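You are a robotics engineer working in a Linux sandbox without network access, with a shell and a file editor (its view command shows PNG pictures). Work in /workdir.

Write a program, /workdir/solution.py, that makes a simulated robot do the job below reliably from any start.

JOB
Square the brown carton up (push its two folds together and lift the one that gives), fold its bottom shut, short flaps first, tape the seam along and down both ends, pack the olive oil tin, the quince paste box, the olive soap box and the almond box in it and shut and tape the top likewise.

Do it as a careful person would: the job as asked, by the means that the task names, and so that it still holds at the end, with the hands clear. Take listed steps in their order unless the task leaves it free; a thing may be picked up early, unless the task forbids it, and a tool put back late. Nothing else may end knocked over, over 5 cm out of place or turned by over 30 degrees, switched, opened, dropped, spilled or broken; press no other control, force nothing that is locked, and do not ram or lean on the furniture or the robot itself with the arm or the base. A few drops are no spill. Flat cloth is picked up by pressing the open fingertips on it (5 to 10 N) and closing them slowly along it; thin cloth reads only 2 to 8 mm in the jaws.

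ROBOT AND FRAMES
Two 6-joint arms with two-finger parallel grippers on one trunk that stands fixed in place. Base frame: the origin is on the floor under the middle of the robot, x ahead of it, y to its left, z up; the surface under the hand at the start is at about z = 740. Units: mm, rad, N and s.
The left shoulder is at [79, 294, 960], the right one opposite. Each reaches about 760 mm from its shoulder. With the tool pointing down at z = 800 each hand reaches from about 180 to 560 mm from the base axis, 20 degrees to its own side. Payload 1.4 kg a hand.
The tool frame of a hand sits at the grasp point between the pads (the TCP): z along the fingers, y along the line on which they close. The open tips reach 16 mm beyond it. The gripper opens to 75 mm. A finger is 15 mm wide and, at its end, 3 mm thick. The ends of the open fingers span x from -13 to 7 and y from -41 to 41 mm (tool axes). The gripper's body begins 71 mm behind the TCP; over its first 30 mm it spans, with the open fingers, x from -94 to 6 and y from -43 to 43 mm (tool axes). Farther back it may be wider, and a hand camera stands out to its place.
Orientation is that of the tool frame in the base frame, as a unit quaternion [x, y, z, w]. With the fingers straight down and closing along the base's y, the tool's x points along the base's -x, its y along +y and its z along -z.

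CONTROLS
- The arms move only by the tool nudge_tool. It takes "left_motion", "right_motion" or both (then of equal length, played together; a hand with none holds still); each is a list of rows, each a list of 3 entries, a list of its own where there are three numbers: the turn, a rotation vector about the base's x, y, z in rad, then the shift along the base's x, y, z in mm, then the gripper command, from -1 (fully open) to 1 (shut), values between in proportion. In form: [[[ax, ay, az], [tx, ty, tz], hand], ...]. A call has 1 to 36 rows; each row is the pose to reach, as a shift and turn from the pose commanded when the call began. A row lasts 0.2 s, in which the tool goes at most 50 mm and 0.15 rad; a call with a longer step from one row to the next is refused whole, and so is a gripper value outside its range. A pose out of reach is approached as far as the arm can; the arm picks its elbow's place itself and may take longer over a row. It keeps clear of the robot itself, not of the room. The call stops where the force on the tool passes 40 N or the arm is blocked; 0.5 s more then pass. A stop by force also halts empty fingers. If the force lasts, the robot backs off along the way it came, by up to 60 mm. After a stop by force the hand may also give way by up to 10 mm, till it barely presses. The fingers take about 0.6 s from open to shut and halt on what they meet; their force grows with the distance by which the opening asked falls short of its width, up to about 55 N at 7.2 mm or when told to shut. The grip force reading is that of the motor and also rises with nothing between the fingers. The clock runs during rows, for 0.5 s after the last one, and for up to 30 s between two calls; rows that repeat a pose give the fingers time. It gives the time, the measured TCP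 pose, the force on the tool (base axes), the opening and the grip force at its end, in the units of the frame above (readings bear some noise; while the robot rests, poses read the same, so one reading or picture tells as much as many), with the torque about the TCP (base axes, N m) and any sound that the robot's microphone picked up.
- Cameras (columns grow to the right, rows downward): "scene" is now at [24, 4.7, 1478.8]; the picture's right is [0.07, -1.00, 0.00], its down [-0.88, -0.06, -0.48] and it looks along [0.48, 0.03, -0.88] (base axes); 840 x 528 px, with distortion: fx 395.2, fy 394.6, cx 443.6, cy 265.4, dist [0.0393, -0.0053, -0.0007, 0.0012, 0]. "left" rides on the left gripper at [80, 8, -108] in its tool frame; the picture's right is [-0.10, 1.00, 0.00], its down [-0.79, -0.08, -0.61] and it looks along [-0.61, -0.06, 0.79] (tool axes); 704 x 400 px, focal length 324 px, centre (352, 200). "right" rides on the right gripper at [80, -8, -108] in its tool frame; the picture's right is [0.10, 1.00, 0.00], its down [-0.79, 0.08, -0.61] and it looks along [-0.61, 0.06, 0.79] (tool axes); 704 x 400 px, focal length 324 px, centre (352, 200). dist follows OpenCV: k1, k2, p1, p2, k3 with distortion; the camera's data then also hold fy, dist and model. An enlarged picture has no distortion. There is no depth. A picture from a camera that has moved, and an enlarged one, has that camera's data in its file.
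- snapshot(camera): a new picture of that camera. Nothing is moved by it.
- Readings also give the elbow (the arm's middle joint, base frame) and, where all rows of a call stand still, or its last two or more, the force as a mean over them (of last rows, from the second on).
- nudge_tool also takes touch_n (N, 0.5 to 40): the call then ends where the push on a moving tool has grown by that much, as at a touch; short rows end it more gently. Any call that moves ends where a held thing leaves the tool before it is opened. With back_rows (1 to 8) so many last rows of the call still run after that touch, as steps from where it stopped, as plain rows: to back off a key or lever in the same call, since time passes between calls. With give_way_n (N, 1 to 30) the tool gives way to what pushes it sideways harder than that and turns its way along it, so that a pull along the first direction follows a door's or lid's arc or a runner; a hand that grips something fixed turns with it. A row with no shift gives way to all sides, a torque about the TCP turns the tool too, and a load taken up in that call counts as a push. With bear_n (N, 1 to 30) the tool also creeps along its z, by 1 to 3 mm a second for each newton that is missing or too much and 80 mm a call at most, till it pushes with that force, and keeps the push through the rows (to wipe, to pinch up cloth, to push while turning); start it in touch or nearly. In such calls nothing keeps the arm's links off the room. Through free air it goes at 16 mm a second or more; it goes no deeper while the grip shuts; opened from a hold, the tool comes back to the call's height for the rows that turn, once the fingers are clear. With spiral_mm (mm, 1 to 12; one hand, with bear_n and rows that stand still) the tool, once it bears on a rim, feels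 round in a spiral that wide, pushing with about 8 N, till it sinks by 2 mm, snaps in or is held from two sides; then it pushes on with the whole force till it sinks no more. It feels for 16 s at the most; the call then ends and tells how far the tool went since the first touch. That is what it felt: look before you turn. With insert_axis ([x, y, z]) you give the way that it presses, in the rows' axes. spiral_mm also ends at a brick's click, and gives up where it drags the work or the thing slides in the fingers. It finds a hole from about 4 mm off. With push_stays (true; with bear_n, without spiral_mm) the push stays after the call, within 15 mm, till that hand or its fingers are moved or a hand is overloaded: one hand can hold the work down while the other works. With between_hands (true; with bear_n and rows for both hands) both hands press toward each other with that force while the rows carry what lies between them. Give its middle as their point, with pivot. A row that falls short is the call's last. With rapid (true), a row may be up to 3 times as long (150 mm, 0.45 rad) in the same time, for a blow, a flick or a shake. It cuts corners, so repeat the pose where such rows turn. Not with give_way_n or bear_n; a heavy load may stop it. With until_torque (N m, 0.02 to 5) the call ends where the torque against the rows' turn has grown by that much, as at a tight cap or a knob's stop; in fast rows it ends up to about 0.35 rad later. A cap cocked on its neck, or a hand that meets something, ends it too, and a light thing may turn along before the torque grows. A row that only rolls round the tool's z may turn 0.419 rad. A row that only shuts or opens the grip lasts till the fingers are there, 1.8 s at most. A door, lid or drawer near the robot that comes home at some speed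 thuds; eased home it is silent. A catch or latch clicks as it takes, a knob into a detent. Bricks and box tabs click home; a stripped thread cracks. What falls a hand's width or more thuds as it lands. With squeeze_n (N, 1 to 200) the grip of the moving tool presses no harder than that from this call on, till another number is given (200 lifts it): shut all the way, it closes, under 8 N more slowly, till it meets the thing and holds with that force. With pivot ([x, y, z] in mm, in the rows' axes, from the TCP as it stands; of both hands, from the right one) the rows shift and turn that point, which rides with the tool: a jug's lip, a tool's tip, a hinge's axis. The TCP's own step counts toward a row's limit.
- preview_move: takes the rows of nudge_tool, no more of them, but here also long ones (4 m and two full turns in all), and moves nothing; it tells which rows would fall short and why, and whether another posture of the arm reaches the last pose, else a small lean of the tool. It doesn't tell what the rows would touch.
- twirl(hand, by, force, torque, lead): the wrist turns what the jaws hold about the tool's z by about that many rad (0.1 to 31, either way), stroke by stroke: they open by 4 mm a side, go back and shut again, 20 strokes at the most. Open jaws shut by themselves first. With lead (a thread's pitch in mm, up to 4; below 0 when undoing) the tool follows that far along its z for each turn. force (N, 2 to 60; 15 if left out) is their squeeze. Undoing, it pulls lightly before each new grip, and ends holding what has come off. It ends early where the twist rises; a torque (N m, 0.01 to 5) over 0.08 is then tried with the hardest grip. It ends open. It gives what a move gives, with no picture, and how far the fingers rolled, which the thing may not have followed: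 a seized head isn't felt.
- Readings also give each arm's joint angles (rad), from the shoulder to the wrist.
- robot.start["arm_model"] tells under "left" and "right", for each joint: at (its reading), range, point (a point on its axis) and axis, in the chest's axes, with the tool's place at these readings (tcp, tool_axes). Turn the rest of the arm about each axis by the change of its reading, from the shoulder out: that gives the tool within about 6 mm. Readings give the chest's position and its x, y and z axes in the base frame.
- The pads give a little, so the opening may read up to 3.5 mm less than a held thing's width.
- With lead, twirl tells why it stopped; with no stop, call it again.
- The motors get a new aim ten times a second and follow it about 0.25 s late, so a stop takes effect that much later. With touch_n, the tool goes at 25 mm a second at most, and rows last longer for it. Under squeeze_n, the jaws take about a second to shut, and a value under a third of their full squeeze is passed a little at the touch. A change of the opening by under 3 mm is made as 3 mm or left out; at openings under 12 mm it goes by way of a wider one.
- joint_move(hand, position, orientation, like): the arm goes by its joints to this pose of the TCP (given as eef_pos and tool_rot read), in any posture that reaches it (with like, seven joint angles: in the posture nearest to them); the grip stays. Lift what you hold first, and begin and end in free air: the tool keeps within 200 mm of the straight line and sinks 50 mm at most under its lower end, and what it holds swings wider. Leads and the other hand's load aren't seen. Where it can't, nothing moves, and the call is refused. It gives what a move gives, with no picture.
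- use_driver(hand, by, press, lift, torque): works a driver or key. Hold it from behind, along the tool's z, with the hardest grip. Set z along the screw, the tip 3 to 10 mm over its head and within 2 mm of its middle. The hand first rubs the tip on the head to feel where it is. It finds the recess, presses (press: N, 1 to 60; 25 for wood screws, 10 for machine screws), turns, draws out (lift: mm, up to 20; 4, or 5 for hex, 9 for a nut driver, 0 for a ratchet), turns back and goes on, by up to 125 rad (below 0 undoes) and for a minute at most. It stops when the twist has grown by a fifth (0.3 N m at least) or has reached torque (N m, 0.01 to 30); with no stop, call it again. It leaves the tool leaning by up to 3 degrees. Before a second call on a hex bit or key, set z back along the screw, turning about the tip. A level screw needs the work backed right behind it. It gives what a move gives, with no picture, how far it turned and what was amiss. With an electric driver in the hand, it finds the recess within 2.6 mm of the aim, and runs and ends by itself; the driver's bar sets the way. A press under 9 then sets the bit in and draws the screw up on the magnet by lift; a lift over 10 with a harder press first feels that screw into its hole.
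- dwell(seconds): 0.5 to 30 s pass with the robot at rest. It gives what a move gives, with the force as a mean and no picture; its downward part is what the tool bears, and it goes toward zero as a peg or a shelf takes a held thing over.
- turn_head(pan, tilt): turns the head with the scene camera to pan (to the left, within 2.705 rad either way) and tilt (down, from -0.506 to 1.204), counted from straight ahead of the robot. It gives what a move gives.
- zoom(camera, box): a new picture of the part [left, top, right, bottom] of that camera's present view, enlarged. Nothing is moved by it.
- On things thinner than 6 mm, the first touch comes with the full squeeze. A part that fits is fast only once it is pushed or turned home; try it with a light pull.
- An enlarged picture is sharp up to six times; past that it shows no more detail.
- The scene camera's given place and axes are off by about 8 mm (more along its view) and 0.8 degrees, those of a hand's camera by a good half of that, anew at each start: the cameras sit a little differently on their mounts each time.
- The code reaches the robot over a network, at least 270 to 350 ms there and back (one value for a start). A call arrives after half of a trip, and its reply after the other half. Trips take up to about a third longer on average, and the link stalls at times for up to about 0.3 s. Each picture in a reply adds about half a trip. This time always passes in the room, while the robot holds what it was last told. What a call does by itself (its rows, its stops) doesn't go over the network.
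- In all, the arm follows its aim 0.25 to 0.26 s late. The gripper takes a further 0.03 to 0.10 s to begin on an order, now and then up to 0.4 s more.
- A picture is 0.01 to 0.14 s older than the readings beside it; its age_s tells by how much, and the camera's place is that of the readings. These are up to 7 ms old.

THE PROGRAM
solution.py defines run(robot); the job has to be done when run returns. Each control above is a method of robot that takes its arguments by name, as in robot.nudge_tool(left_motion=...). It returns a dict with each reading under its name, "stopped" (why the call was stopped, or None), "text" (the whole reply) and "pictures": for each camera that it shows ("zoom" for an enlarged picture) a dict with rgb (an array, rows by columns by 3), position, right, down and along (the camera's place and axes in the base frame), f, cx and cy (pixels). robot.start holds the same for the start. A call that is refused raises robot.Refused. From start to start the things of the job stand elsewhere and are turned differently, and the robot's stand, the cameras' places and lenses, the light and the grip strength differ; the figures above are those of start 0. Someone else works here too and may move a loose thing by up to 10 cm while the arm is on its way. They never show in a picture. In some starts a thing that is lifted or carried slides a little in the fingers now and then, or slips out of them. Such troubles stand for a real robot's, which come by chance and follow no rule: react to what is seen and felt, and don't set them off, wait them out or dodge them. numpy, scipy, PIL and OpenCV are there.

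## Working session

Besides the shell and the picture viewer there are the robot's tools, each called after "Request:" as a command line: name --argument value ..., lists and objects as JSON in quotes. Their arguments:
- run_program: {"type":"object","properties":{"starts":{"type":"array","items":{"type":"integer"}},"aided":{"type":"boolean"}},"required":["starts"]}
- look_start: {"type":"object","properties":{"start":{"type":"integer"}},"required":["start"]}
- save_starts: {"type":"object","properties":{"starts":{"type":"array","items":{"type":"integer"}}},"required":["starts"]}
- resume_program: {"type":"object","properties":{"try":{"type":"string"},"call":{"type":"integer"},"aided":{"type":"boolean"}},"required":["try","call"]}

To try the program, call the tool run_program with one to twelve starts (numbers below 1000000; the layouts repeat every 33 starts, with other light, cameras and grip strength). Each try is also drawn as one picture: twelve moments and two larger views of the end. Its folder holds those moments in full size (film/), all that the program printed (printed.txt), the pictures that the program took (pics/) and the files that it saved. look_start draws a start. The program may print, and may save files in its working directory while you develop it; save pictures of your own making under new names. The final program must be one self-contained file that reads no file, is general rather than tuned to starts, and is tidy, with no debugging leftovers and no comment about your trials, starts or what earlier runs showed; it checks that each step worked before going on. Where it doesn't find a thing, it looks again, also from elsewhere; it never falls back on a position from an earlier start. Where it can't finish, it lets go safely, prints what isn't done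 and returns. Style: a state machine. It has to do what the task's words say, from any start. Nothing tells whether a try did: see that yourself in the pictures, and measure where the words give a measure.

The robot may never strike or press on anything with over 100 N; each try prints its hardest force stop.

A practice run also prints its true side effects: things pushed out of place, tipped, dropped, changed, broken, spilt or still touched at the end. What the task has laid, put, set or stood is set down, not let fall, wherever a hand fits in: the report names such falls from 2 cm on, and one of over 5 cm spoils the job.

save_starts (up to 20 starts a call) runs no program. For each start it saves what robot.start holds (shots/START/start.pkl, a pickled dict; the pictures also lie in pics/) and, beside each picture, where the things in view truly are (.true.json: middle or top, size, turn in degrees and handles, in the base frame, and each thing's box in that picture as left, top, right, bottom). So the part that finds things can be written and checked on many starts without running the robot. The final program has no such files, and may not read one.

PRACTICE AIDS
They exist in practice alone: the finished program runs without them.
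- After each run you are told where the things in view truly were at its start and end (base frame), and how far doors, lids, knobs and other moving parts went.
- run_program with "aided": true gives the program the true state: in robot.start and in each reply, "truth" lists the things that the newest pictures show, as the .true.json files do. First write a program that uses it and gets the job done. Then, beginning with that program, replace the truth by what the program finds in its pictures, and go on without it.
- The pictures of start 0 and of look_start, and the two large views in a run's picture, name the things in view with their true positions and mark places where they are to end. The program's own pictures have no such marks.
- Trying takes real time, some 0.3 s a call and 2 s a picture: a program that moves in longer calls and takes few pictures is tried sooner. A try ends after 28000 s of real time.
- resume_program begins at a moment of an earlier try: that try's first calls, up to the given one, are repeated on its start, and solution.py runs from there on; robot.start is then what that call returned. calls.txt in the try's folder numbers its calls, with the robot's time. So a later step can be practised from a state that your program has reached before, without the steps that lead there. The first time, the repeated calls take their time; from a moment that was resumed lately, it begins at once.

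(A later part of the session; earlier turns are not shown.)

```bash
cd /workdir; ls; wc -l src/*.py; cat mk; cat dv
```

```text
__pycache__
cm
dev
dv
ft
lg
m.png
m1.png
m2.png
mk
mk.sh
montage.py
pics
pm
runs
sh
shots
solution.py
src
src_bak16
src_bak17
start0
tl
zc
zs
   352 src/a_base.py
    60 src/b_pic.py
   359 src/c_find.py
    90 src/d_eyes.py
   162 src/e_plan.py
   746 src/f_moves.py
   455 src/g_job.py
    11 src/x_cal.py
   102 src/z_dev.py
  2337 total
#!/bin/bash
# usage: mk parts...   builds solution.py from src
cd /workdir
( for f in "$@"; do cat src/$f.py; done ) > solution.py
python3 -m py_compile solution.py
#!/bin/bash
# dv [stop state] [run call [state]]: builds the practice program
cd /workdir; r=""; [ -n "$2" ] && r=$(ls -d /workdir/runs/$2* | head -1)
cat src/{a_base,b_pic,c_find,d_eyes,e_plan,f_moves,g_job,z_dev}.py > solution.py
echo "STOP='$1'; RESUME=('$r',${3:-0},'$4'); FIX=${FIX:-1}; TROUBLES=${TR:-1}" >> solution.py; python3 -m py_compile solution.py
```

```bash
cd /workdir; cat src/a_base.py
```

```text
"""Squares up the brown carton, tapes its bottom, packs the four goods and tapes its top.

Lengths are in mm, forces in N and angles in degrees, all in the robot's base frame unless said otherwise.
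"""
import re
from collections import Counter
from contextlib import suppress
from itertools import product
from typing import NamedTuple

import cv2
import numpy as np
from scipy import ndimage
from scipy.optimize import least_squares
from scipy.spatial.transform import Rotation

# ---------------------------------------------------------------------------------------------- geometry

TABLE = 740.0
X, Y, Z = np.eye(3)
SIDE = {'left': 1.0, 'right': -1.0}
ramp = np.interp


class Trouble(Exception):
    """A step did not go as planned."""


def vec(*values):
    return np.array(values, float)


def norm(v):
    return float(np.linalg.norm(v))


def unit(v):
    return np.asarray(v, float) / norm(v)


def sin(angle):
    return np.sin(np.radians(angle))


def cos(angle):
    return np.cos(np.radians(angle))


def bearing(v):
    return float(np.degrees(np.arctan2(v[1], v[0])))


def wrap(angle, period=360):
    return (angle + period / 2) % period - period / 2


def rot_x(angle):
    c, s = cos(angle), sin(angle)
    return np.array([[1, 0, 0], [0, c, -s], [0, s, c]])


def rot_y(angle):
    c, s = cos(angle), sin(angle)
    return np.array([[c, 0, s], [0, 1, 0], [-s, 0, c]])


def rot_z(angle):
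    c, s = cos(angle), sin(angle)
    return np.array([[c, -s, 0], [s, c, 0], [0, 0, 1]])


def rot(axis, angle):
    return Rotation.from_rotvec(unit(axis) * np.radians(angle)).as_matrix()


def rotvec(matrix):
    return Rotation.from_matrix(matrix).as_rotvec()


class Place(NamedTuple):
    """Where the middle of a thing is, seen from above, and how the thing is turned."""
    x: float
    y: float
    yaw: float

    @property
    def xy(self):
        return vec(self.x, self.y)

    @property
    def R(self):
        return rot_z(self.yaw)

    def at(self, x, y, z):
        """The point with these coordinates in the thing's axes; z is the height over the floor."""
        return vec(self.x, self.y, 0) + self.R @ vec(x, y, z)

    def local(self, points):
        return (np.asarray(points) - vec(self.x, self.y, 0)) @ self.R

    def shifted(self, x, y, yaw=0.0):
        return Place(*self.at(x, y, 0)[:2], self.yaw + yaw)

    def toward(self, other, share):
        return Place(*(np.array(self) + (np.array(other) - np.array(self)) * share))

    def near(self, other, mm, degrees):
        return norm(self.xy - other.xy) <= mm and abs(wrap(self.yaw - other.yaw, 180)) <= degrees


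class Pose(NamedTuple):
    """A pose of the tool and the opening of its fingers (None: as it is)."""
    p: np.ndarray
    R: np.ndarray
    gap: float = None

    def moved(self, shift):
        return self._replace(p=self.p + shift)

    def opened(self, gap):
        return self._replace(gap=gap)

    @property
    def tips(self):
        return self.p + self.R[:, 2] * TIP


# ---------------------------------------------------------------------------------------------- the arms

TIP = 16.0
OPEN, SHUT = 75.0, 0.0
DOWN = rot_y(180)
SHOULDER = {hand: vec(60, 300 * side, 960) for hand, side in SIDE.items()}
UPPER_ARM, FOREARM, WRIST = 264.0, np.hypot(245, 60), 74.0
ELBOW_BEND = bearing((245, 60))
HAND = vec(44, 0, 166.3)
JOINT_MIN = np.degrees([-2.583, -1.536, 0.035, -1.536, 0.035, -2.059])
JOINT_MAX = np.degrees([3.019, 2.059, 3.054, 1.536, 3.107, 2.059])
JOINT_STIFFNESS = np.radians([80, 80, 80, 10, 10, 10])  # N m a degree


def forward(hand, q):
    """The tool's pose at these joint angles, and the places of shoulder, elbow and wrist."""
    mirror = -SIDE[hand]
    base = rot_z(mirror * q[0])
    shoulder = SHOULDER[hand] + base @ X * 20
    elbow = shoulder + base @ rot_y(q[1]) @ Z * UPPER_ARM
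    wrist = elbow + base @ rot_y(q[1] + q[2] - ELBOW_BEND) @ Z * FOREARM
    pitched = base @ rot_y(q[1] + q[2] + q[3])
    centre = wrist + pitched @ Z * WRIST
    R = pitched @ rot_x(mirror * (q[4] - 90)) @ rot_z(mirror * q[5])
    return Pose(centre + R @ HAND, R), (shoulder, elbow, wrist, centre)


def inverse(hand, pose):
    """Joint angles for a pose (None if it is too far) and the degrees left to the nearest limit."""
    mirror = -SIDE[hand]
    d = pose.p - pose.R @ HAND - SHOULDER[hand]
    swing = bearing(d)
    M = rot_z(-swing) @ pose.R
    pitch = wrap(bearing((M[2, 2], M[0, 2])) - 123) + 123
    yaw = -np.degrees(np.arcsin(np.clip(M[1, 2], -1, 1)))
    roll = bearing((rot_x(-yaw) @ rot_y(-pitch) @ M)[:, 0])
    out, up = norm(d[:2]) - 20 - WRIST * sin(pitch), d[2] - WRIST * cos(pitch)
    lack = np.hypot(out, up) - UPPER_ARM - FOREARM
    if lack > 0:
        return None, -1 - lack
    bend = np.degrees(np.arccos(max(-1, (out ** 2 + up ** 2 - UPPER_ARM ** 2 - FOREARM ** 2)
                                    / (2 * UPPER_ARM * FOREARM))))
    lift = bearing((up, out)) - bearing((UPPER_ARM + FOREARM * cos(bend), FOREARM * sin(bend)))
    elbow = bend + ELBOW_BEND
    q = vec(mirror * swing, lift, elbow, pitch - lift - elbow, mirror * yaw + 90, mirror * roll)
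    return q, min(np.min(q - JOINT_MIN), np.min(JOINT_MAX - q), bend)


def margin(hand, pose):
    return inverse(hand, pose)[1]


def reachable(hand, pose):
    """The pose itself, or one near it that the arm can take."""
    q, left = inverse(hand, pose)
    if left >= 1.7:
        return pose
    while q is None or q[2] - ELBOW_BEND < 3:
        pose = pose.moved(-2 * unit(pose.p - pose.R @ HAND - SHOULDER[hand]))
        q, left = inverse(hand, pose)
    return forward(hand, np.clip(q, JOINT_MIN + 1.8, JOINT_MAX - 1.8))[0].opened(pose.gap)


def loaded(hand, pose, *loads):
    """The command under which the soft arm rests at the pose while it exerts the loads (force, point)."""
    pose = reachable(hand, pose)
    q = inverse(hand, pose)[0]
    force = sum(f for f, _ in loads)
    moment = sum(np.cross(point - pose.p, f) for f, point in loads)
    torques = []
    for step in np.degrees(np.eye(6) * 1e-5):
        other = forward(hand, q + step)[0]
        torques.append(((other.p - pose.p) @ force + rotvec(other.R @ pose.R.T) @ moment) / 1e-2)
    return forward(hand, q + vec(*torques) / JOINT_STIFFNESS)[0].opened(pose.gap)


def tips_at(point, R, gap=None):
    return Pose(point - R[:, 2] * TIP, R, gap)


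def pressing(hand, point, R, force, gap=None):
    """The command that makes the fingertips push with a force at a point."""
    return loaded(hand, tips_at(point, R, gap), (force, point))


def aim(heading, tilt, lean=0.0):
    """The tool tilted from straight down toward a heading, and leaned sideways."""
    return rot_z(heading) @ rot_x(lean) @ rot_y(-tilt) @ DOWN


def outward(hand, point):
    return bearing(point[:2] - SHOULDER[hand][:2])


def upright(hand, point, R, least=0.0, spare=7.0, bend=0.0):
    """R, tilted away from the shoulder as little as it takes to put the fingertips at a point."""
    axis = -rot_z(outward(hand, point)) @ Y
    for tilt in np.arange(least, 72):
        tilted = rot(axis, tilt) @ R
        q, left = inverse(hand, tips_at(point, tilted))
        if left > spare and q[2] > ELBOW_BEND + bend:
            break
    return tilted


def hull(pose):
    """Points on the outline of a hand."""
    half = (OPEN if pose.gap is None else pose.gap) / 2 + 3
    points = [(-44 + 40 * cos(a), 40 * sin(a), z) for a in range(0, 360, 60) for z in (-110, -170, -210)]
    for s in (-1, 1):
        for t in (0, 0.3, 0.6, 1):
            points += [(-13 - 79 * t, s * (half + 10 * t), 16 - 70 * t), (7, s * (half + 28 * t), 16 - 76 * t)]
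        points += [(x, 43 * s, z) for x in (-94, -44, 6) for z in (-73, -101)]
        points += [(x, 30 * s, z) for x in (65, 100) for z in (-105, -140)]
    return pose.p + np.array(points) @ pose.R.T


class Arms:
    """Moves the hands along waypoints and keeps track of what they were last told."""

    def __init__(self, robot):
        self.robot = robot
        self.reply = robot.start
        self.told = {hand: self.pose(hand) for hand in SIDE}
        self.adrift, self.sounds = set(), set()

    def pose(self, hand):
        return Pose(vec(*self.reply[hand + '_eef_pos']),
                    Rotation.from_quat(self.reply[hand + '_tool_rot']).as_matrix(), self.gap(hand))

    def gap(self, hand):
        return self.reply[hand + '_grip_width']

    def force(self, hand):
        return vec(*self.reply[hand + '_contact_force'])

    def heard(self):
        """The sounds of the tape since this was last asked."""
        sounds, self.sounds = self.sounds, set()
        return sounds

    def lag(self, hand):
        return self.told[hand].p - self.pose(hand).p

    def move(self, paths, speed=150, turn=35, hold=0, **options):
        """Takes each hand through its pose or list of poses, in step, and rests for `hold` rows."""
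        rows = self._rows(paths, min(speed * 0.2, 48), min(turn * 0.2, 8.3), hold)
        while any(rows.values()):
            motions = {hand + '_motion': [self._row(hand, pose) for pose in poses[:36]] for hand, poses in rows.items()}
            try:
                self.reply = self.robot.nudge_tool(**motions, **options)
            except self.robot.Refused as refusal:
                raise Trouble(f'a move was refused: {refusal}')
            self.sounds.update(re.findall(r'\b(?:rip|snap)\b', self.reply['text']))
            short = re.search(r'out of reach.*?row (\d+).*?short by ([\d.]+) mm', self.reply['text'])
            done = int(short[1]) if short else 36
            self.told.update({hand: poses[:done][-1] for hand, poses in rows.items()})
            rows = {hand: poses[done:] for hand, poses in rows.items()}
            if self.reply['stopped']:
                self.told = {hand: self.pose(hand).opened(pose.gap) for hand, pose in self.told.items()}
                self.adrift.update(SIDE)
                raise Trouble(self.reply['stopped'])
            if short:
                self.adrift.update(rows)
                if float(short[2]) > 25:
                    raise Trouble('a pose was out of reach')

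    def _row(self, hand, pose):
        start = self.told[hand]
        return [rotvec(pose.R @ start.R.T).tolist(), (pose.p - start.p).tolist(),
                float(np.clip(1 - 2 * pose.gap / OPEN, -1, 1))]

    def _rows(self, paths, step, turn, hold):
        paths = {hand: [path] if isinstance(path, Pose) else list(path) for hand, path in paths.items()}
        last = {hand: self.told[hand] for hand in paths}
        rows = {hand: [] for hand in paths}
        for k in range(max(map(len, paths.values()))):
            goals = {hand: reachable(hand, path[min(k, len(path) - 1)]) for hand, path in paths.items()}
            turns = {hand: rotvec(goals[hand].R @ last[hand].R.T) for hand in paths}
            count = int(np.ceil(max(0.5, *(norm(goals[hand].p - last[hand].p) / step for hand in paths),
                                    *(np.degrees(norm(v)) / turn for v in turns.values()))))
            for hand, goal in goals.items():
                start = last[hand]
                gap = start.gap if goal.gap is None else goal.gap
                for share in np.arange(1, count + 1) / count:
                    R = Rotation.from_rotvec(turns[hand] * share).as_matrix() @ start.R
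                    rows[hand].append(reachable(hand, Pose(start.p + (goal.p - start.p) * share, R, gap)))
                last[hand] = goal.opened(gap)
        return {hand: poses + poses[-1:] * hold for hand, poses in rows.items()}

    def grip(self, gaps, hold=3, squeeze=200):
        self.move({hand: self.told[hand].opened(gap) for hand, gap in gaps.items()}, hold=hold, squeeze_n=squeeze)

    def anchor(self, hand):
        """Makes the command known again after a stop; the hand must be in free air."""
        if hand in self.adrift:
            pose = self.told[hand]
            self.reply = self.robot.joint_move(hand=hand, position=pose.p.tolist(),
                                               orientation=Rotation.from_matrix(pose.R).as_quat().tolist())
            self.adrift.discard(hand)

    def travel(self, goals, height, speed=200, turn=41, hold=1, **options):
        """Takes the hands to their goals by way of the joints, lifted over `height` (a function of points)."""
        self.move({hand: self._arch(hand, goal, height) for hand, goal in goals.items()}, speed, turn, hold, **options)

    def _arch(self, hand, goal, height, steps=12):
        start = self.told[hand]
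        q0, q1 = (inverse(hand, reachable(hand, pose))[0] for pose in (start, goal))
        gap = start.gap if goal.gap is None else goal.gap
        poses = [forward(hand, q0 + (q1 - q0) * share)[0].opened(gap) for share in np.linspace(0, 1, steps + 1)]
        lifts = vec(*(max(0, np.max(height(points) - points[:, 2])) for points in map(hull, poses)))
        lifts[[0, -1]] = 0
        index = np.arange(steps + 1)
        for k in np.flatnonzero(lifts):
            lifts = np.maximum(lifts, ramp(index, [0, k, steps], [0, lifts[k], 0]))
        return [pose.moved(Z * lift) for pose, lift in zip(poses[1:], lifts[1:])]


def rest_pose(hand, heading):
    """A pose to the side, from which the arm hides nothing of the table."""
    heading *= SIDE[hand]
    return Pose(SHOULDER[hand] + rot_z(heading) @ vec(330, 0, 50), aim(heading, 25), SHUT)


REST = {'left': rest_pose('left', 40), 'right': rest_pose('right', 50)}
```

```bash
cd /workdir; sed -n 1,400p src/f_moves.py
```

```text
# ---------------------------------------------------------------------------------------------- moving the goods

GRIP_DEPTH = 17.0
GRIP_TILT = 7.0
GOODS_SQUEEZE = 20


def grasp_pose(place, z):
    """The left hand with its fingertips at a height, closing across the place's x axis."""
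    point = place.at(0, 0, z)
    heading = outward('left', point)
    return tips_at(point, upright('left', point, aim(heading + wrap(place.yaw - heading, 180), GRIP_TILT), spare=3))


def take(arms, good, place):
    """Takes a good from above, beginning over it, and lifts it. Where a fingertip lands on it, the hand tries aside."""
    z = TABLE + good.height - GRIP_DEPTH
    for spot in (place.shifted(0, aside) for aside in (0, 9, -9)):
        arms.move({'left': grasp_pose(spot, z + 32)}, speed=100, hold=1)
        arms.move({'left': grasp_pose(spot, z).moved(arms.lag('left'))}, speed=60, hold=1)
        if arms.pose('left').tips[2] < z + 9:
            break
    else:
        raise Trouble(f'the fingers do not get past the {good.name}')
    arms.grip({'left': SHUT}, hold=5, squeeze=GOODS_SQUEEZE)
    check_held(arms, good)
    arms.move({'left': grasp_pose(spot, z + 62)}, speed=100, hold=1)
    check_held(arms, good)


def holds(arms, good):
    return min(abs(arms.gap('left') + 1 - size) for size in (good.width, good.height)) < 5


def check_held(arms, good):
    if not holds(arms, good):
        raise Trouble(f'the {good.name} is not between the fingers')


def put_down(arms, good, place):
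    z = TABLE + good.height - GRIP_DEPTH
    arms.travel({'left': grasp_pose(place, z + 62)}, lambda points: TABLE + good.height + 40, speed=150)
    check_held(arms, good)
    lag = arms.lag('left')
    arms.move({'left': [grasp_pose(place, z + rise).moved(lag) for rise in (10, -10)]}, speed=60, hold=1)
    arms.move({'left': grasp_pose(place, z).moved(lag * (1, 1, 0)).opened(OPEN)}, hold=3, squeeze_n=200)
    arms.move({'left': grasp_pose(place, z + 70)}, speed=100)


def drag_pose(hand, point, gap=SHUT):
    """The hand with a pad's edge at a point. Far out it has to be open: then it is the pad of the upper finger."""
    R = upright(hand, point, aim(outward(hand, point), 0) @ rot_z(90 if gap else 70 * (hand == 'left')), 25, 12)
    return tips_at(point - R[:, 1] * np.sign(R[2, 1]) * gap / 2, R, gap)


def drag_spot(good, place):
    """Where on a good the left hand presses to drag it, and how far open it is. Off its axes the good would tip."""
    nearer = place.local(SHOULDER['left'])[:2]
    if norm(nearer) < 640:
        return np.zeros(2), SHUT
    axis = np.argmax(abs(nearer))
    inset = 0.75 * good.height * abs(unit(nearer)[axis])
    return np.eye(2)[axis] * np.sign(nearer) * ((good.length, good.width)[axis] / 2 - inset), 1.1 * good.height


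def drag(arms, tracks, force, gap=SHUT):
    """Presses the fingertips on a thing, beginning over it, and draws each hand along its track of points."""
    def poses(index, up=0.0, firm=0.0, pull=0.0):
        result = {}
        for hand, track in tracks.items():
            point, way = track[index] + Z * up, track[index] - track[index - 1]
            point -= rot_z(outward(hand, point)) @ X * 0.7 * min(up, gap) * (gap > 0)
            load = force * min(1, 560 / norm(point - SHOULDER[hand])) * (pull * way / max(norm(way), 1) - firm * Z)
            result[hand] = loaded(hand, drag_pose(hand, point, gap), (load, point))
        return result

    arms.move(poses(0, 18), speed=100, hold=1)
    arms.move({hand: [poses(0, -3)[hand].moved(arms.lag(hand)), poses(0, 0, 0.5)[hand]] for hand in tracks}, speed=60)
    arms.move(poses(0, 0, 1), speed=60, hold=1)
    ends = {hand: arms.pose(hand).tips + track[-1] - track[0] for hand, track in tracks.items()}
    path = [poses(index, 0, 1, 0.4) for index in range(1, len(next(iter(tracks.values()))))]
    arms.move({hand: [step[hand] for step in path] for hand in tracks}, speed=70, hold=1)
    for _ in range(2):
        short = {hand: (end - arms.pose(hand).tips) * (1, 1, 0) for hand, end in ends.items()}
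        if max(map(norm, short.values())) > 5:
            arms.move({hand: arms.told[hand].moved(np.clip(short[hand], -25, 25)) for hand in tracks}, speed=50, hold=1)
    arms.move({hand: [poses(-1, up)[hand] for up in (0, 75)] for hand in tracks}, speed=100)


class Stowing:
    """Puts the held good into the carton."""

    # The row of each good (-1 near, 1 far), the height of its floor, and the height at which it clears the other row.
    PLACES = {TIN: (-1, 747, 802), QUINCE: (1, 747, 802),
              SOAP: (-1, 747 + TIN.height, 807), ALMOND: (1, 747 + QUINCE.height, 830)}

    def __init__(self, arms, good, carton):
        self.arms, self.good, self.carton = arms, good, carton
        self.row, self.floor, self.clear = self.PLACES[good]
        self.x, self.lean = (42, 16.6) if self.row > 0 else (-37, -12)
        self.y = -20.0

    def pose(self, x, y, underside, lean=0.0):
        point = self.carton.at(x, y, underside + self.good.height - GRIP_DEPTH)
        R = self.carton.R @ rot_y(-lean) @ aim(-90, GRIP_TILT)
        return tips_at(point, R if lean else upright('left', point, R))

    def in_row(self, up, off=0.0, lean=1.0):
        return self.pose(self.x - off * self.row, self.y, self.floor + up, self.lean * lean)

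    def over_row(self):
        return self.pose(10 * self.row, self.y, 835, self.lean / 2)

    def bring_in(self):
        arms, start = self.arms, self.carton.local(self.arms.told['left'].tips)
        arms.travel({'left': self.pose(np.clip(start[0], -100, 20), max(start[1], 230), 930)}, lambda points: TABLE + 80)
        arms.move({'left': [self.pose(0, 100, 935), self.pose(0, -10, 935)]}, speed=120, hold=1)
        check_held(arms, self.good)
        arms.move({'left': [self.pose(0, -10, 880), self.pose(0, -15, 845)]}, speed=100, hold=1)

    def lower(self, lag):
        """The hand only just fits between the short flaps. Where it lands on one, it is swung toward it."""
        for _ in range(4):
            down = [self.over_row(), self.in_row(self.clear - self.floor), self.in_row(12)]
            self.arms.move({'left': [pose.moved(lag) for pose in down]}, speed=60, hold=1)
            _, aside, short = (self.arms.lag('left') - lag) @ self.carton.R
            if short > -10:
                return
            self.y += 10 * np.sign(aside)

    def set_down(self):
        """Sets the good down and lets go; a stop on the way down means that it has arrived."""
        arms, lag = self.arms, self.arms.lag('left')
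        with suppress(Trouble):
            self.lower(lag)
            arms.move({'left': self.in_row(-8, 2).moved(lag)}, speed=40, hold=1)
        arms.move({'left': self.in_row(4, 4).opened(self.good.width + 9)}, hold=3, squeeze_n=200)
        arms.move({'left': [self.in_row(30, 8, 0.9), self.over_row()]}, speed=100)
        if self.good == SOAP:
            self.push_to_wall()
        arms.move({'left': [self.pose(0, -10, 870), self.pose(0, -10, 925), self.pose(0, 200, 925)]}, speed=100)

    def push_to_wall(self):
        """Makes room for the other row."""
        arms, y = self.arms, self.y + 8
        arms.move({'left': [self.pose(20, y, self.floor + up).opened(SHUT) for up in (45, 40, 4)]}, speed=60, hold=1)
        arms.move({'left': self.pose(-20, y, self.floor + 4, -8).moved(arms.lag('left'))}, speed=40, hold=1)
        arms.move({'left': self.pose(0, y, self.floor + 15)}, speed=100)

    def back_out(self):
        x, y, _ = self.carton.local(self.arms.pose('left').tips)
        if y < 200:
            self.arms.move({'left': [self.pose(x, y, 945), self.pose(0, 100, 945), self.pose(0, 230, 945)]}, speed=100, hold=1)


# ---------------------------------------------------------------------------------------------- opening the carton

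class Squaring:
    """Opens the lying carton. Its place is that of the lower long wall, and the opening is 0 while it is flat."""

    def __init__(self, arms, carton, opening):
        self.arms, self.carton, self.opening, self.left = arms, carton, opening, carton.R @ Y
        self.folds = {'left': carton.at(0, 111, TABLE), 'right': carton.at(0, -261, TABLE)}
        self.hinge = carton.at(0, -114, TABLE + 4)

    def at_fold(self, hand, off=0.0, up=0.0, push=0.0, lift=0.0, lean=-40):
        """The shut hand at its fold on the table."""
        out = self.left * SIDE[hand]
        return pressing(hand, self.folds[hand] + out * off + Z * up, aim(self.carton.yaw, 0, lean * (hand == 'left')),
                        Z * lift - out * push, SHUT)

    def brace(self, force, lean=-40):
        return self.at_fold('left', push=force, lift=-3, lean=lean)

    def bend(self, angle, firm=1, off=0):
        """The right hand at the raised fold."""
        R = aim(self.carton.yaw, ramp(angle, [30, 100], [0, 31.5]), -ramp(angle, [60, 120], [0, 28.6]))
        out, on = Z * sin(angle) - self.left * cos(angle), Z * cos(angle) + self.left * sin(angle)
        point = self.hinge + out * 152 + R[:, 2] * ramp(angle, [20, 90], [10, 16]) - R[:, 1] * (8 + off)
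        force = on * ramp(angle, [90, 115], [1.5, 2.5]) - out * ramp(angle, [20, 50, 90, 115, 140], [10, 5, 3, 5, 3])
        return pressing('right', point, R, force * firm, SHUT)

    def beside(self, hand, up):
        return self.bend(self.opening, 0, 22).moved(Z * up) if hand == 'right' and self.opening else self.at_fold(hand, 14, up)

    def hover(self):
        return {hand: self.beside(hand, 75) for hand in SIDE}

    def run(self):
        self.arms.move({hand: self.beside(hand, 20) for hand in SIDE}, speed=100, hold=1)
        self.arms.move({hand: self.beside(hand, -9).moved(self.arms.lag(hand)) for hand in SIDE}, speed=50, hold=1)
        for hand in SIDE:
            self.folds[hand][2] = self.arms.pose(hand).tips[2]
        if not self.opening:
            self.lift_fold()
        self.bend_over()

    def lift_fold(self):
        """Pushes the folds together and lifts the right one."""
        arms = self.arms
        arms.move({'left': self.brace(3), 'right': self.at_fold('right', push=3, lift=-1)}, speed=40, hold=1)
        arms.move({'left': self.brace(24), 'right': self.at_fold('right', push=24)}, speed=60, hold=1)
        self.hinge = self.carton.at(0, self.carton.local(arms.pose('right').tips)[1] + 144, TABLE + 4)
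        arms.move({'right': self.at_fold('right', up=35, push=24, lift=2)}, speed=30, hold=1)
        arms.move({'left': self.brace(10), 'right': self.bend(22)}, speed=60)

    def bend_over(self):
        """Bends the walls past square, so that they stay open."""
        arms = self.arms
        for brace, angles, speed in (((5, -40), (30, 40, 50), 60), ((2, -63), (60, 70, 80, 90), 80), ((2, -63), (100, 110, 122), 80)):
            if path := [self.bend(angle) for angle in angles if angle > self.opening]:
                arms.move({'left': self.brace(*brace), 'right': path}, speed=speed)
        arms.move({'left': [arms.told['left'].moved(self.left * out + Z * up) for out, up in ((8, 25), (30, 60), (170, 100))]})
        arms.move({'right': [self.bend(angle) for angle in np.linspace(122, 142, 5)]}, speed=60, hold=2)
        arms.move({'right': [self.bend(angle, 0) for angle in np.linspace(130, 70, 6)] + [self.bend(70, 0, 30)]}, speed=80)


def end_flap_pose(hand, carton, opening, back=0.0, up=0.0, tilt=70):
    """A hand before its short flap at the near end of the lying carton, as level as it can be."""
    point = carton.at(-99 - back, 111.5 * SIDE[hand] - 64 * cos(opening) / sin(opening), TABLE + 64 + up)
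    point[0] = max(point[0], 337)
    while tilt > 50 and margin(hand, tips_at(point, aim(carton.yaw, tilt))) < 2.5:
        tilt -= 1
    return tips_at(point, aim(carton.yaw, tilt), 45)


def stand_up(arms, carton, opening, goal):
    """Takes the lying carton by its near short flaps and tips it onto its far end."""
    arms.move({hand: [end_flap_pose(hand, carton, opening, back, up) for back, up in ((55, 65), (45, 10), (0, 0))]
               for hand in SIDE}, speed=100, hold=1)
    arms.grip(dict.fromkeys(SIDE, SHUT), squeeze=8)
    check_pinched(arms, SIDE)
    first, last = carton.shifted(116, 0), goal.shifted(-90, -5)

    def pose(hand, tipped, tilt, lift=-2.0):
        edge = first.toward(last, min(tipped / 55, 1))
        point = edge.at(0, 0, TABLE + lift) + edge.R @ rot_y(tipped) @ vec(-218, 111.5 * SIDE[hand], 68)
        return tips_at(point, aim(edge.yaw, tilt))

    level = {hand: np.degrees(np.arccos(-arms.told[hand].R[2, 2])) for hand in SIDE}
    arms.move({hand: [pose(hand, tipped, level[hand] - tipped, ramp(tipped, [0, 10, 45, 55], [5, 15, 15, -2]))
                      for tipped in np.linspace(0, 55, 8)] for hand in SIDE}, speed=100, turn=23, hold=1)
    for hand in SIDE:
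        arms.move({hand: [arms.told[hand].opened(20)] * 3 + [pose(hand, 55, 52), pose(hand, 55, 52).opened(SHUT)]}, hold=4)
    arms.move({hand: [pose(hand, tipped, 107 - tipped) for tipped in np.linspace(55, 90, 5)] for hand in SIDE},
              speed=80, hold=1)
    arms.grip(dict.fromkeys(SIDE, 45))
    arms.move({hand: [Pose(arms.told[hand].p + goal.R @ shift, aim(goal.yaw, tilt))
                      for shift, tilt in (((-25, 0, 70), 32), ((-40, 70 * side, 75), 40))] for hand, side in SIDE.items()},
              speed=80)


def check_pinched(arms, hands):
    if not all(1.2 < arms.gap(hand) < 9 for hand in hands):
        raise Trouble('the fingers missed a flap')


# ---------------------------------------------------------------------------------------------- moving the carton

def clamp_pose(hand, carton, x, z, gap=0.0, force=0.0, lift=0.0, back=0.0):
    """The shut hand at its end wall of the carton, or a gap off it and drawn back."""
    side, k = SIDE[hand], ramp(carton.yaw, [15, 53], [0, 1])
    if hand == 'left':
        R, away = aim(-80 - 40 * k, 60), vec(0, 0.2, 0.7)
    else:
        R, away = aim(55 - 25 * k - 0.15 * k * back, 60, 17 * k - 0.1 * k * back), vec(-0.8 * k, 0.2 * k - 0.2, 0.8 - 0.35 * k)
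    R = carton.R @ R
    pose = Pose(carton.at(*(vec(x, side * (HALF_LONG + gap), z) + away * back)) - R @ (-6, 0, TIP), R, SHUT)
    return loaded(hand, pose, (carton.R @ (0, -side * force, lift), pose.tips))


class Clamp:
    """Holds the carton between the fingertips of both hands, by its end walls."""

    def __init__(self, arms, x, z, force):
        self.arms, self.x, self.z, self.force = arms, x, z, force
        self.lags = dict.fromkeys(SIDE, np.zeros(3))

    def pose(self, hand, carton, up=0.0, **options):
        return clamp_pose(hand, carton, self.x, self.z + up, **options).moved(self.lags[hand])

    def hover(self, carton):
        return {hand: self.pose(hand, carton, gap=25, back=90) for hand in SIDE}

    def close(self, carton):
        self.arms.move({hand: [self.pose(hand, carton, gap=18, back=15), self.pose(hand, carton, gap=10)]
                        for hand in SIDE}, speed=100, hold=1)
        self.lags = {hand: self.arms.lag(hand) for hand in SIDE}
        self.arms.move({hand: [self.pose(hand, carton), self.pose(hand, carton, force=self.force)] for hand in SIDE},
                       speed=60, hold=1)
        self.check()

    def tips(self):
        return [pose.p + pose.R @ (-6, 0, TIP) for pose in map(self.arms.pose, SIDE)]

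    def check(self):
        left, right = self.tips()
        if not 190 < norm(left - right) < 260:
            raise Trouble('the carton is not between the hands')

    def felt(self):
        left, right = self.tips()
        return np.append((left + right)[:2] / 2, bearing(left - right))

    def open(self, carton, up=0.0):
        self.arms.move({hand: [self.pose(hand, carton, up), self.pose(hand, carton, up, gap=20),
                               self.pose(hand, carton, up, gap=25, back=90)] for hand in SIDE}, speed=80)

    def slide(self, start, goal):
        """Moves the carton, and makes up for what the soft arms fall short by."""
        self.close(start)
        first, lead, done = self.felt(), np.zeros(3), 0.0

        def pose(hand, share):
            carton = start.toward(goal, share)
            twist = -carton.R @ X * SIDE[hand] * HALF_LONG * np.radians(lead[2])
            return self.pose(hand, carton, 12, force=self.force, lift=1).moved(np.append(lead[:2], 0) + twist)

        for share in (0.35, 0.7, 1, 1, 1):
            self.arms.move({hand: [pose(hand, s) for s in np.linspace(done, share, 3)] for hand in SIDE},
                           speed=60, turn=17, hold=1)
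            self.check()
            short, done = first + (np.array(goal) - start) * share - self.felt(), share
            if share == 1 and norm(short[:2]) < 4 and abs(short[2]) < 1.5:
                break
            lead = np.clip(lead + short * (0.8, 0.8, 1.2), (-35, -35, -17), (35, 35, 17))
        self.arms.move({hand: self.pose(hand, goal, -4, force=self.force) for hand in SIDE}, speed=60, hold=1)
        self.open(goal)

    def tumble(self, start, goal, high, end):
        """Lifts the carton by its near side, so that it swings over between the fingertips, and sets it down."""
        self.close(start)
        self.arms.move({hand: [self.pose(hand, start.toward(goal, share), (high - self.z) * share, force=self.force, lift=0.5)
                               for share in (0.25, 0.5, 0.75, 1)] for hand in SIDE}, speed=60, turn=23, hold=2)
        self.check()
        self.arms.move({hand: self.pose(hand, goal, end - 8 - self.z, force=self.force) for hand in SIDE}, speed=50, hold=1)
        self.open(goal, end - self.z)


# ---------------------------------------------------------------------------------------------- folding

def on_flap(hinge, inward, angle, radius, off=0.0):
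    """A point on a flap's outer face, or off it, and the direction out of that face."""
    out = Z * sin(angle) - inward * cos(angle)
    return hinge + (Z * cos(angle) + inward * sin(angle)) * radius + out * (4 + off), out


class Top:
    """Poses over the upper end of the standing carton, in its axes and from the height of its long hinges."""

    def __init__(self, carton, z):
        self.carton, self.z = carton, z

    def at(self, x, y, z):
        return self.carton.at(x, y, self.z + z)

    def local(self, point):
        return self.carton.local(point) - Z * self.z

    def press(self, hand, point, R, force=(0, 0, 0), gap=SHUT):
        return pressing(hand, self.at(*point), self.carton.R @ R, self.carton.R @ force, gap)

    def fork(self, hand, angle, force=0.0, off=0.0, up=0.0, gap=40):
        """The open hand astride its short flap, with the pad of the outer finger on it."""
        inward, R = -Y * SIDE[hand], aim(0, 15, -32 * SIDE[hand])
        point, out = on_flap(-112 * inward - 3.5 * Z - 4 * SIDE[hand] * X, inward, angle, 56, off - 2)
        return self.press(hand, point + Z * up - R[:, 1] * SIDE[hand] * gap / 2, R, -out * force, gap)

    def pinch(self, angle, gap, down=0.0, brace=0.0, back=0.0):
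        """The left hand with the far flap between its fingers."""
        point, _ = on_flap(vec(77, 85 + back, 0), -X, angle, 34, -4)
        return self.press('left', point, rot_y(-angle) @ aim(-90, 76), (-brace, -0.08 * down, -down), gap)

    def towing(self, angle, gap, back=0.0):
        """The left hand at a long flap: over the near one while it is upright, else at the far one's end."""
        if angle:
            return self.pinch(angle, gap, back=back)
        return self.press('left', (-77, 0.3 * back, 45 + back), aim(-90, 25), gap=gap)

    def prod(self, y, z, force=0.0):
        """The right hand over the right short flap."""
        return self.press('right', (-20, y, z), aim(80, 55), -Z * force)

    def astride(self, z=4.0, down=15.5, brace=0.0, y=40, gap=32):
        """The left hand with a finger on each long flap."""
        return self.press('left', (0, y, z), aim(-90, 30), (0, -brace, -down), gap)

    def beside_seam(self, z=3.0, down=13.0, x=40, y=10, brace=0.0):
        """The open left hand, leaned out of the tape gun's way, with the pad of its upper finger on the far flap."""
        R, point = self.carton.R @ aim(-105, 32, -26), self.at(x, y, z)
        pose = tips_at(point - R[:, 1] * np.sign(R[2, 1]) * OPEN / 2, R, OPEN)
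        return loaded('left', pose, (self.carton.R @ vec(0, brace, -down), point))


def tow(arms, top, angle, goal):
    """Draws the upright carton to a place by a flap, and makes up for what the soft arm falls short by."""
    start = top.carton
    arms.move({'left': top.towing(angle, 36)}, speed=80, hold=1)
```

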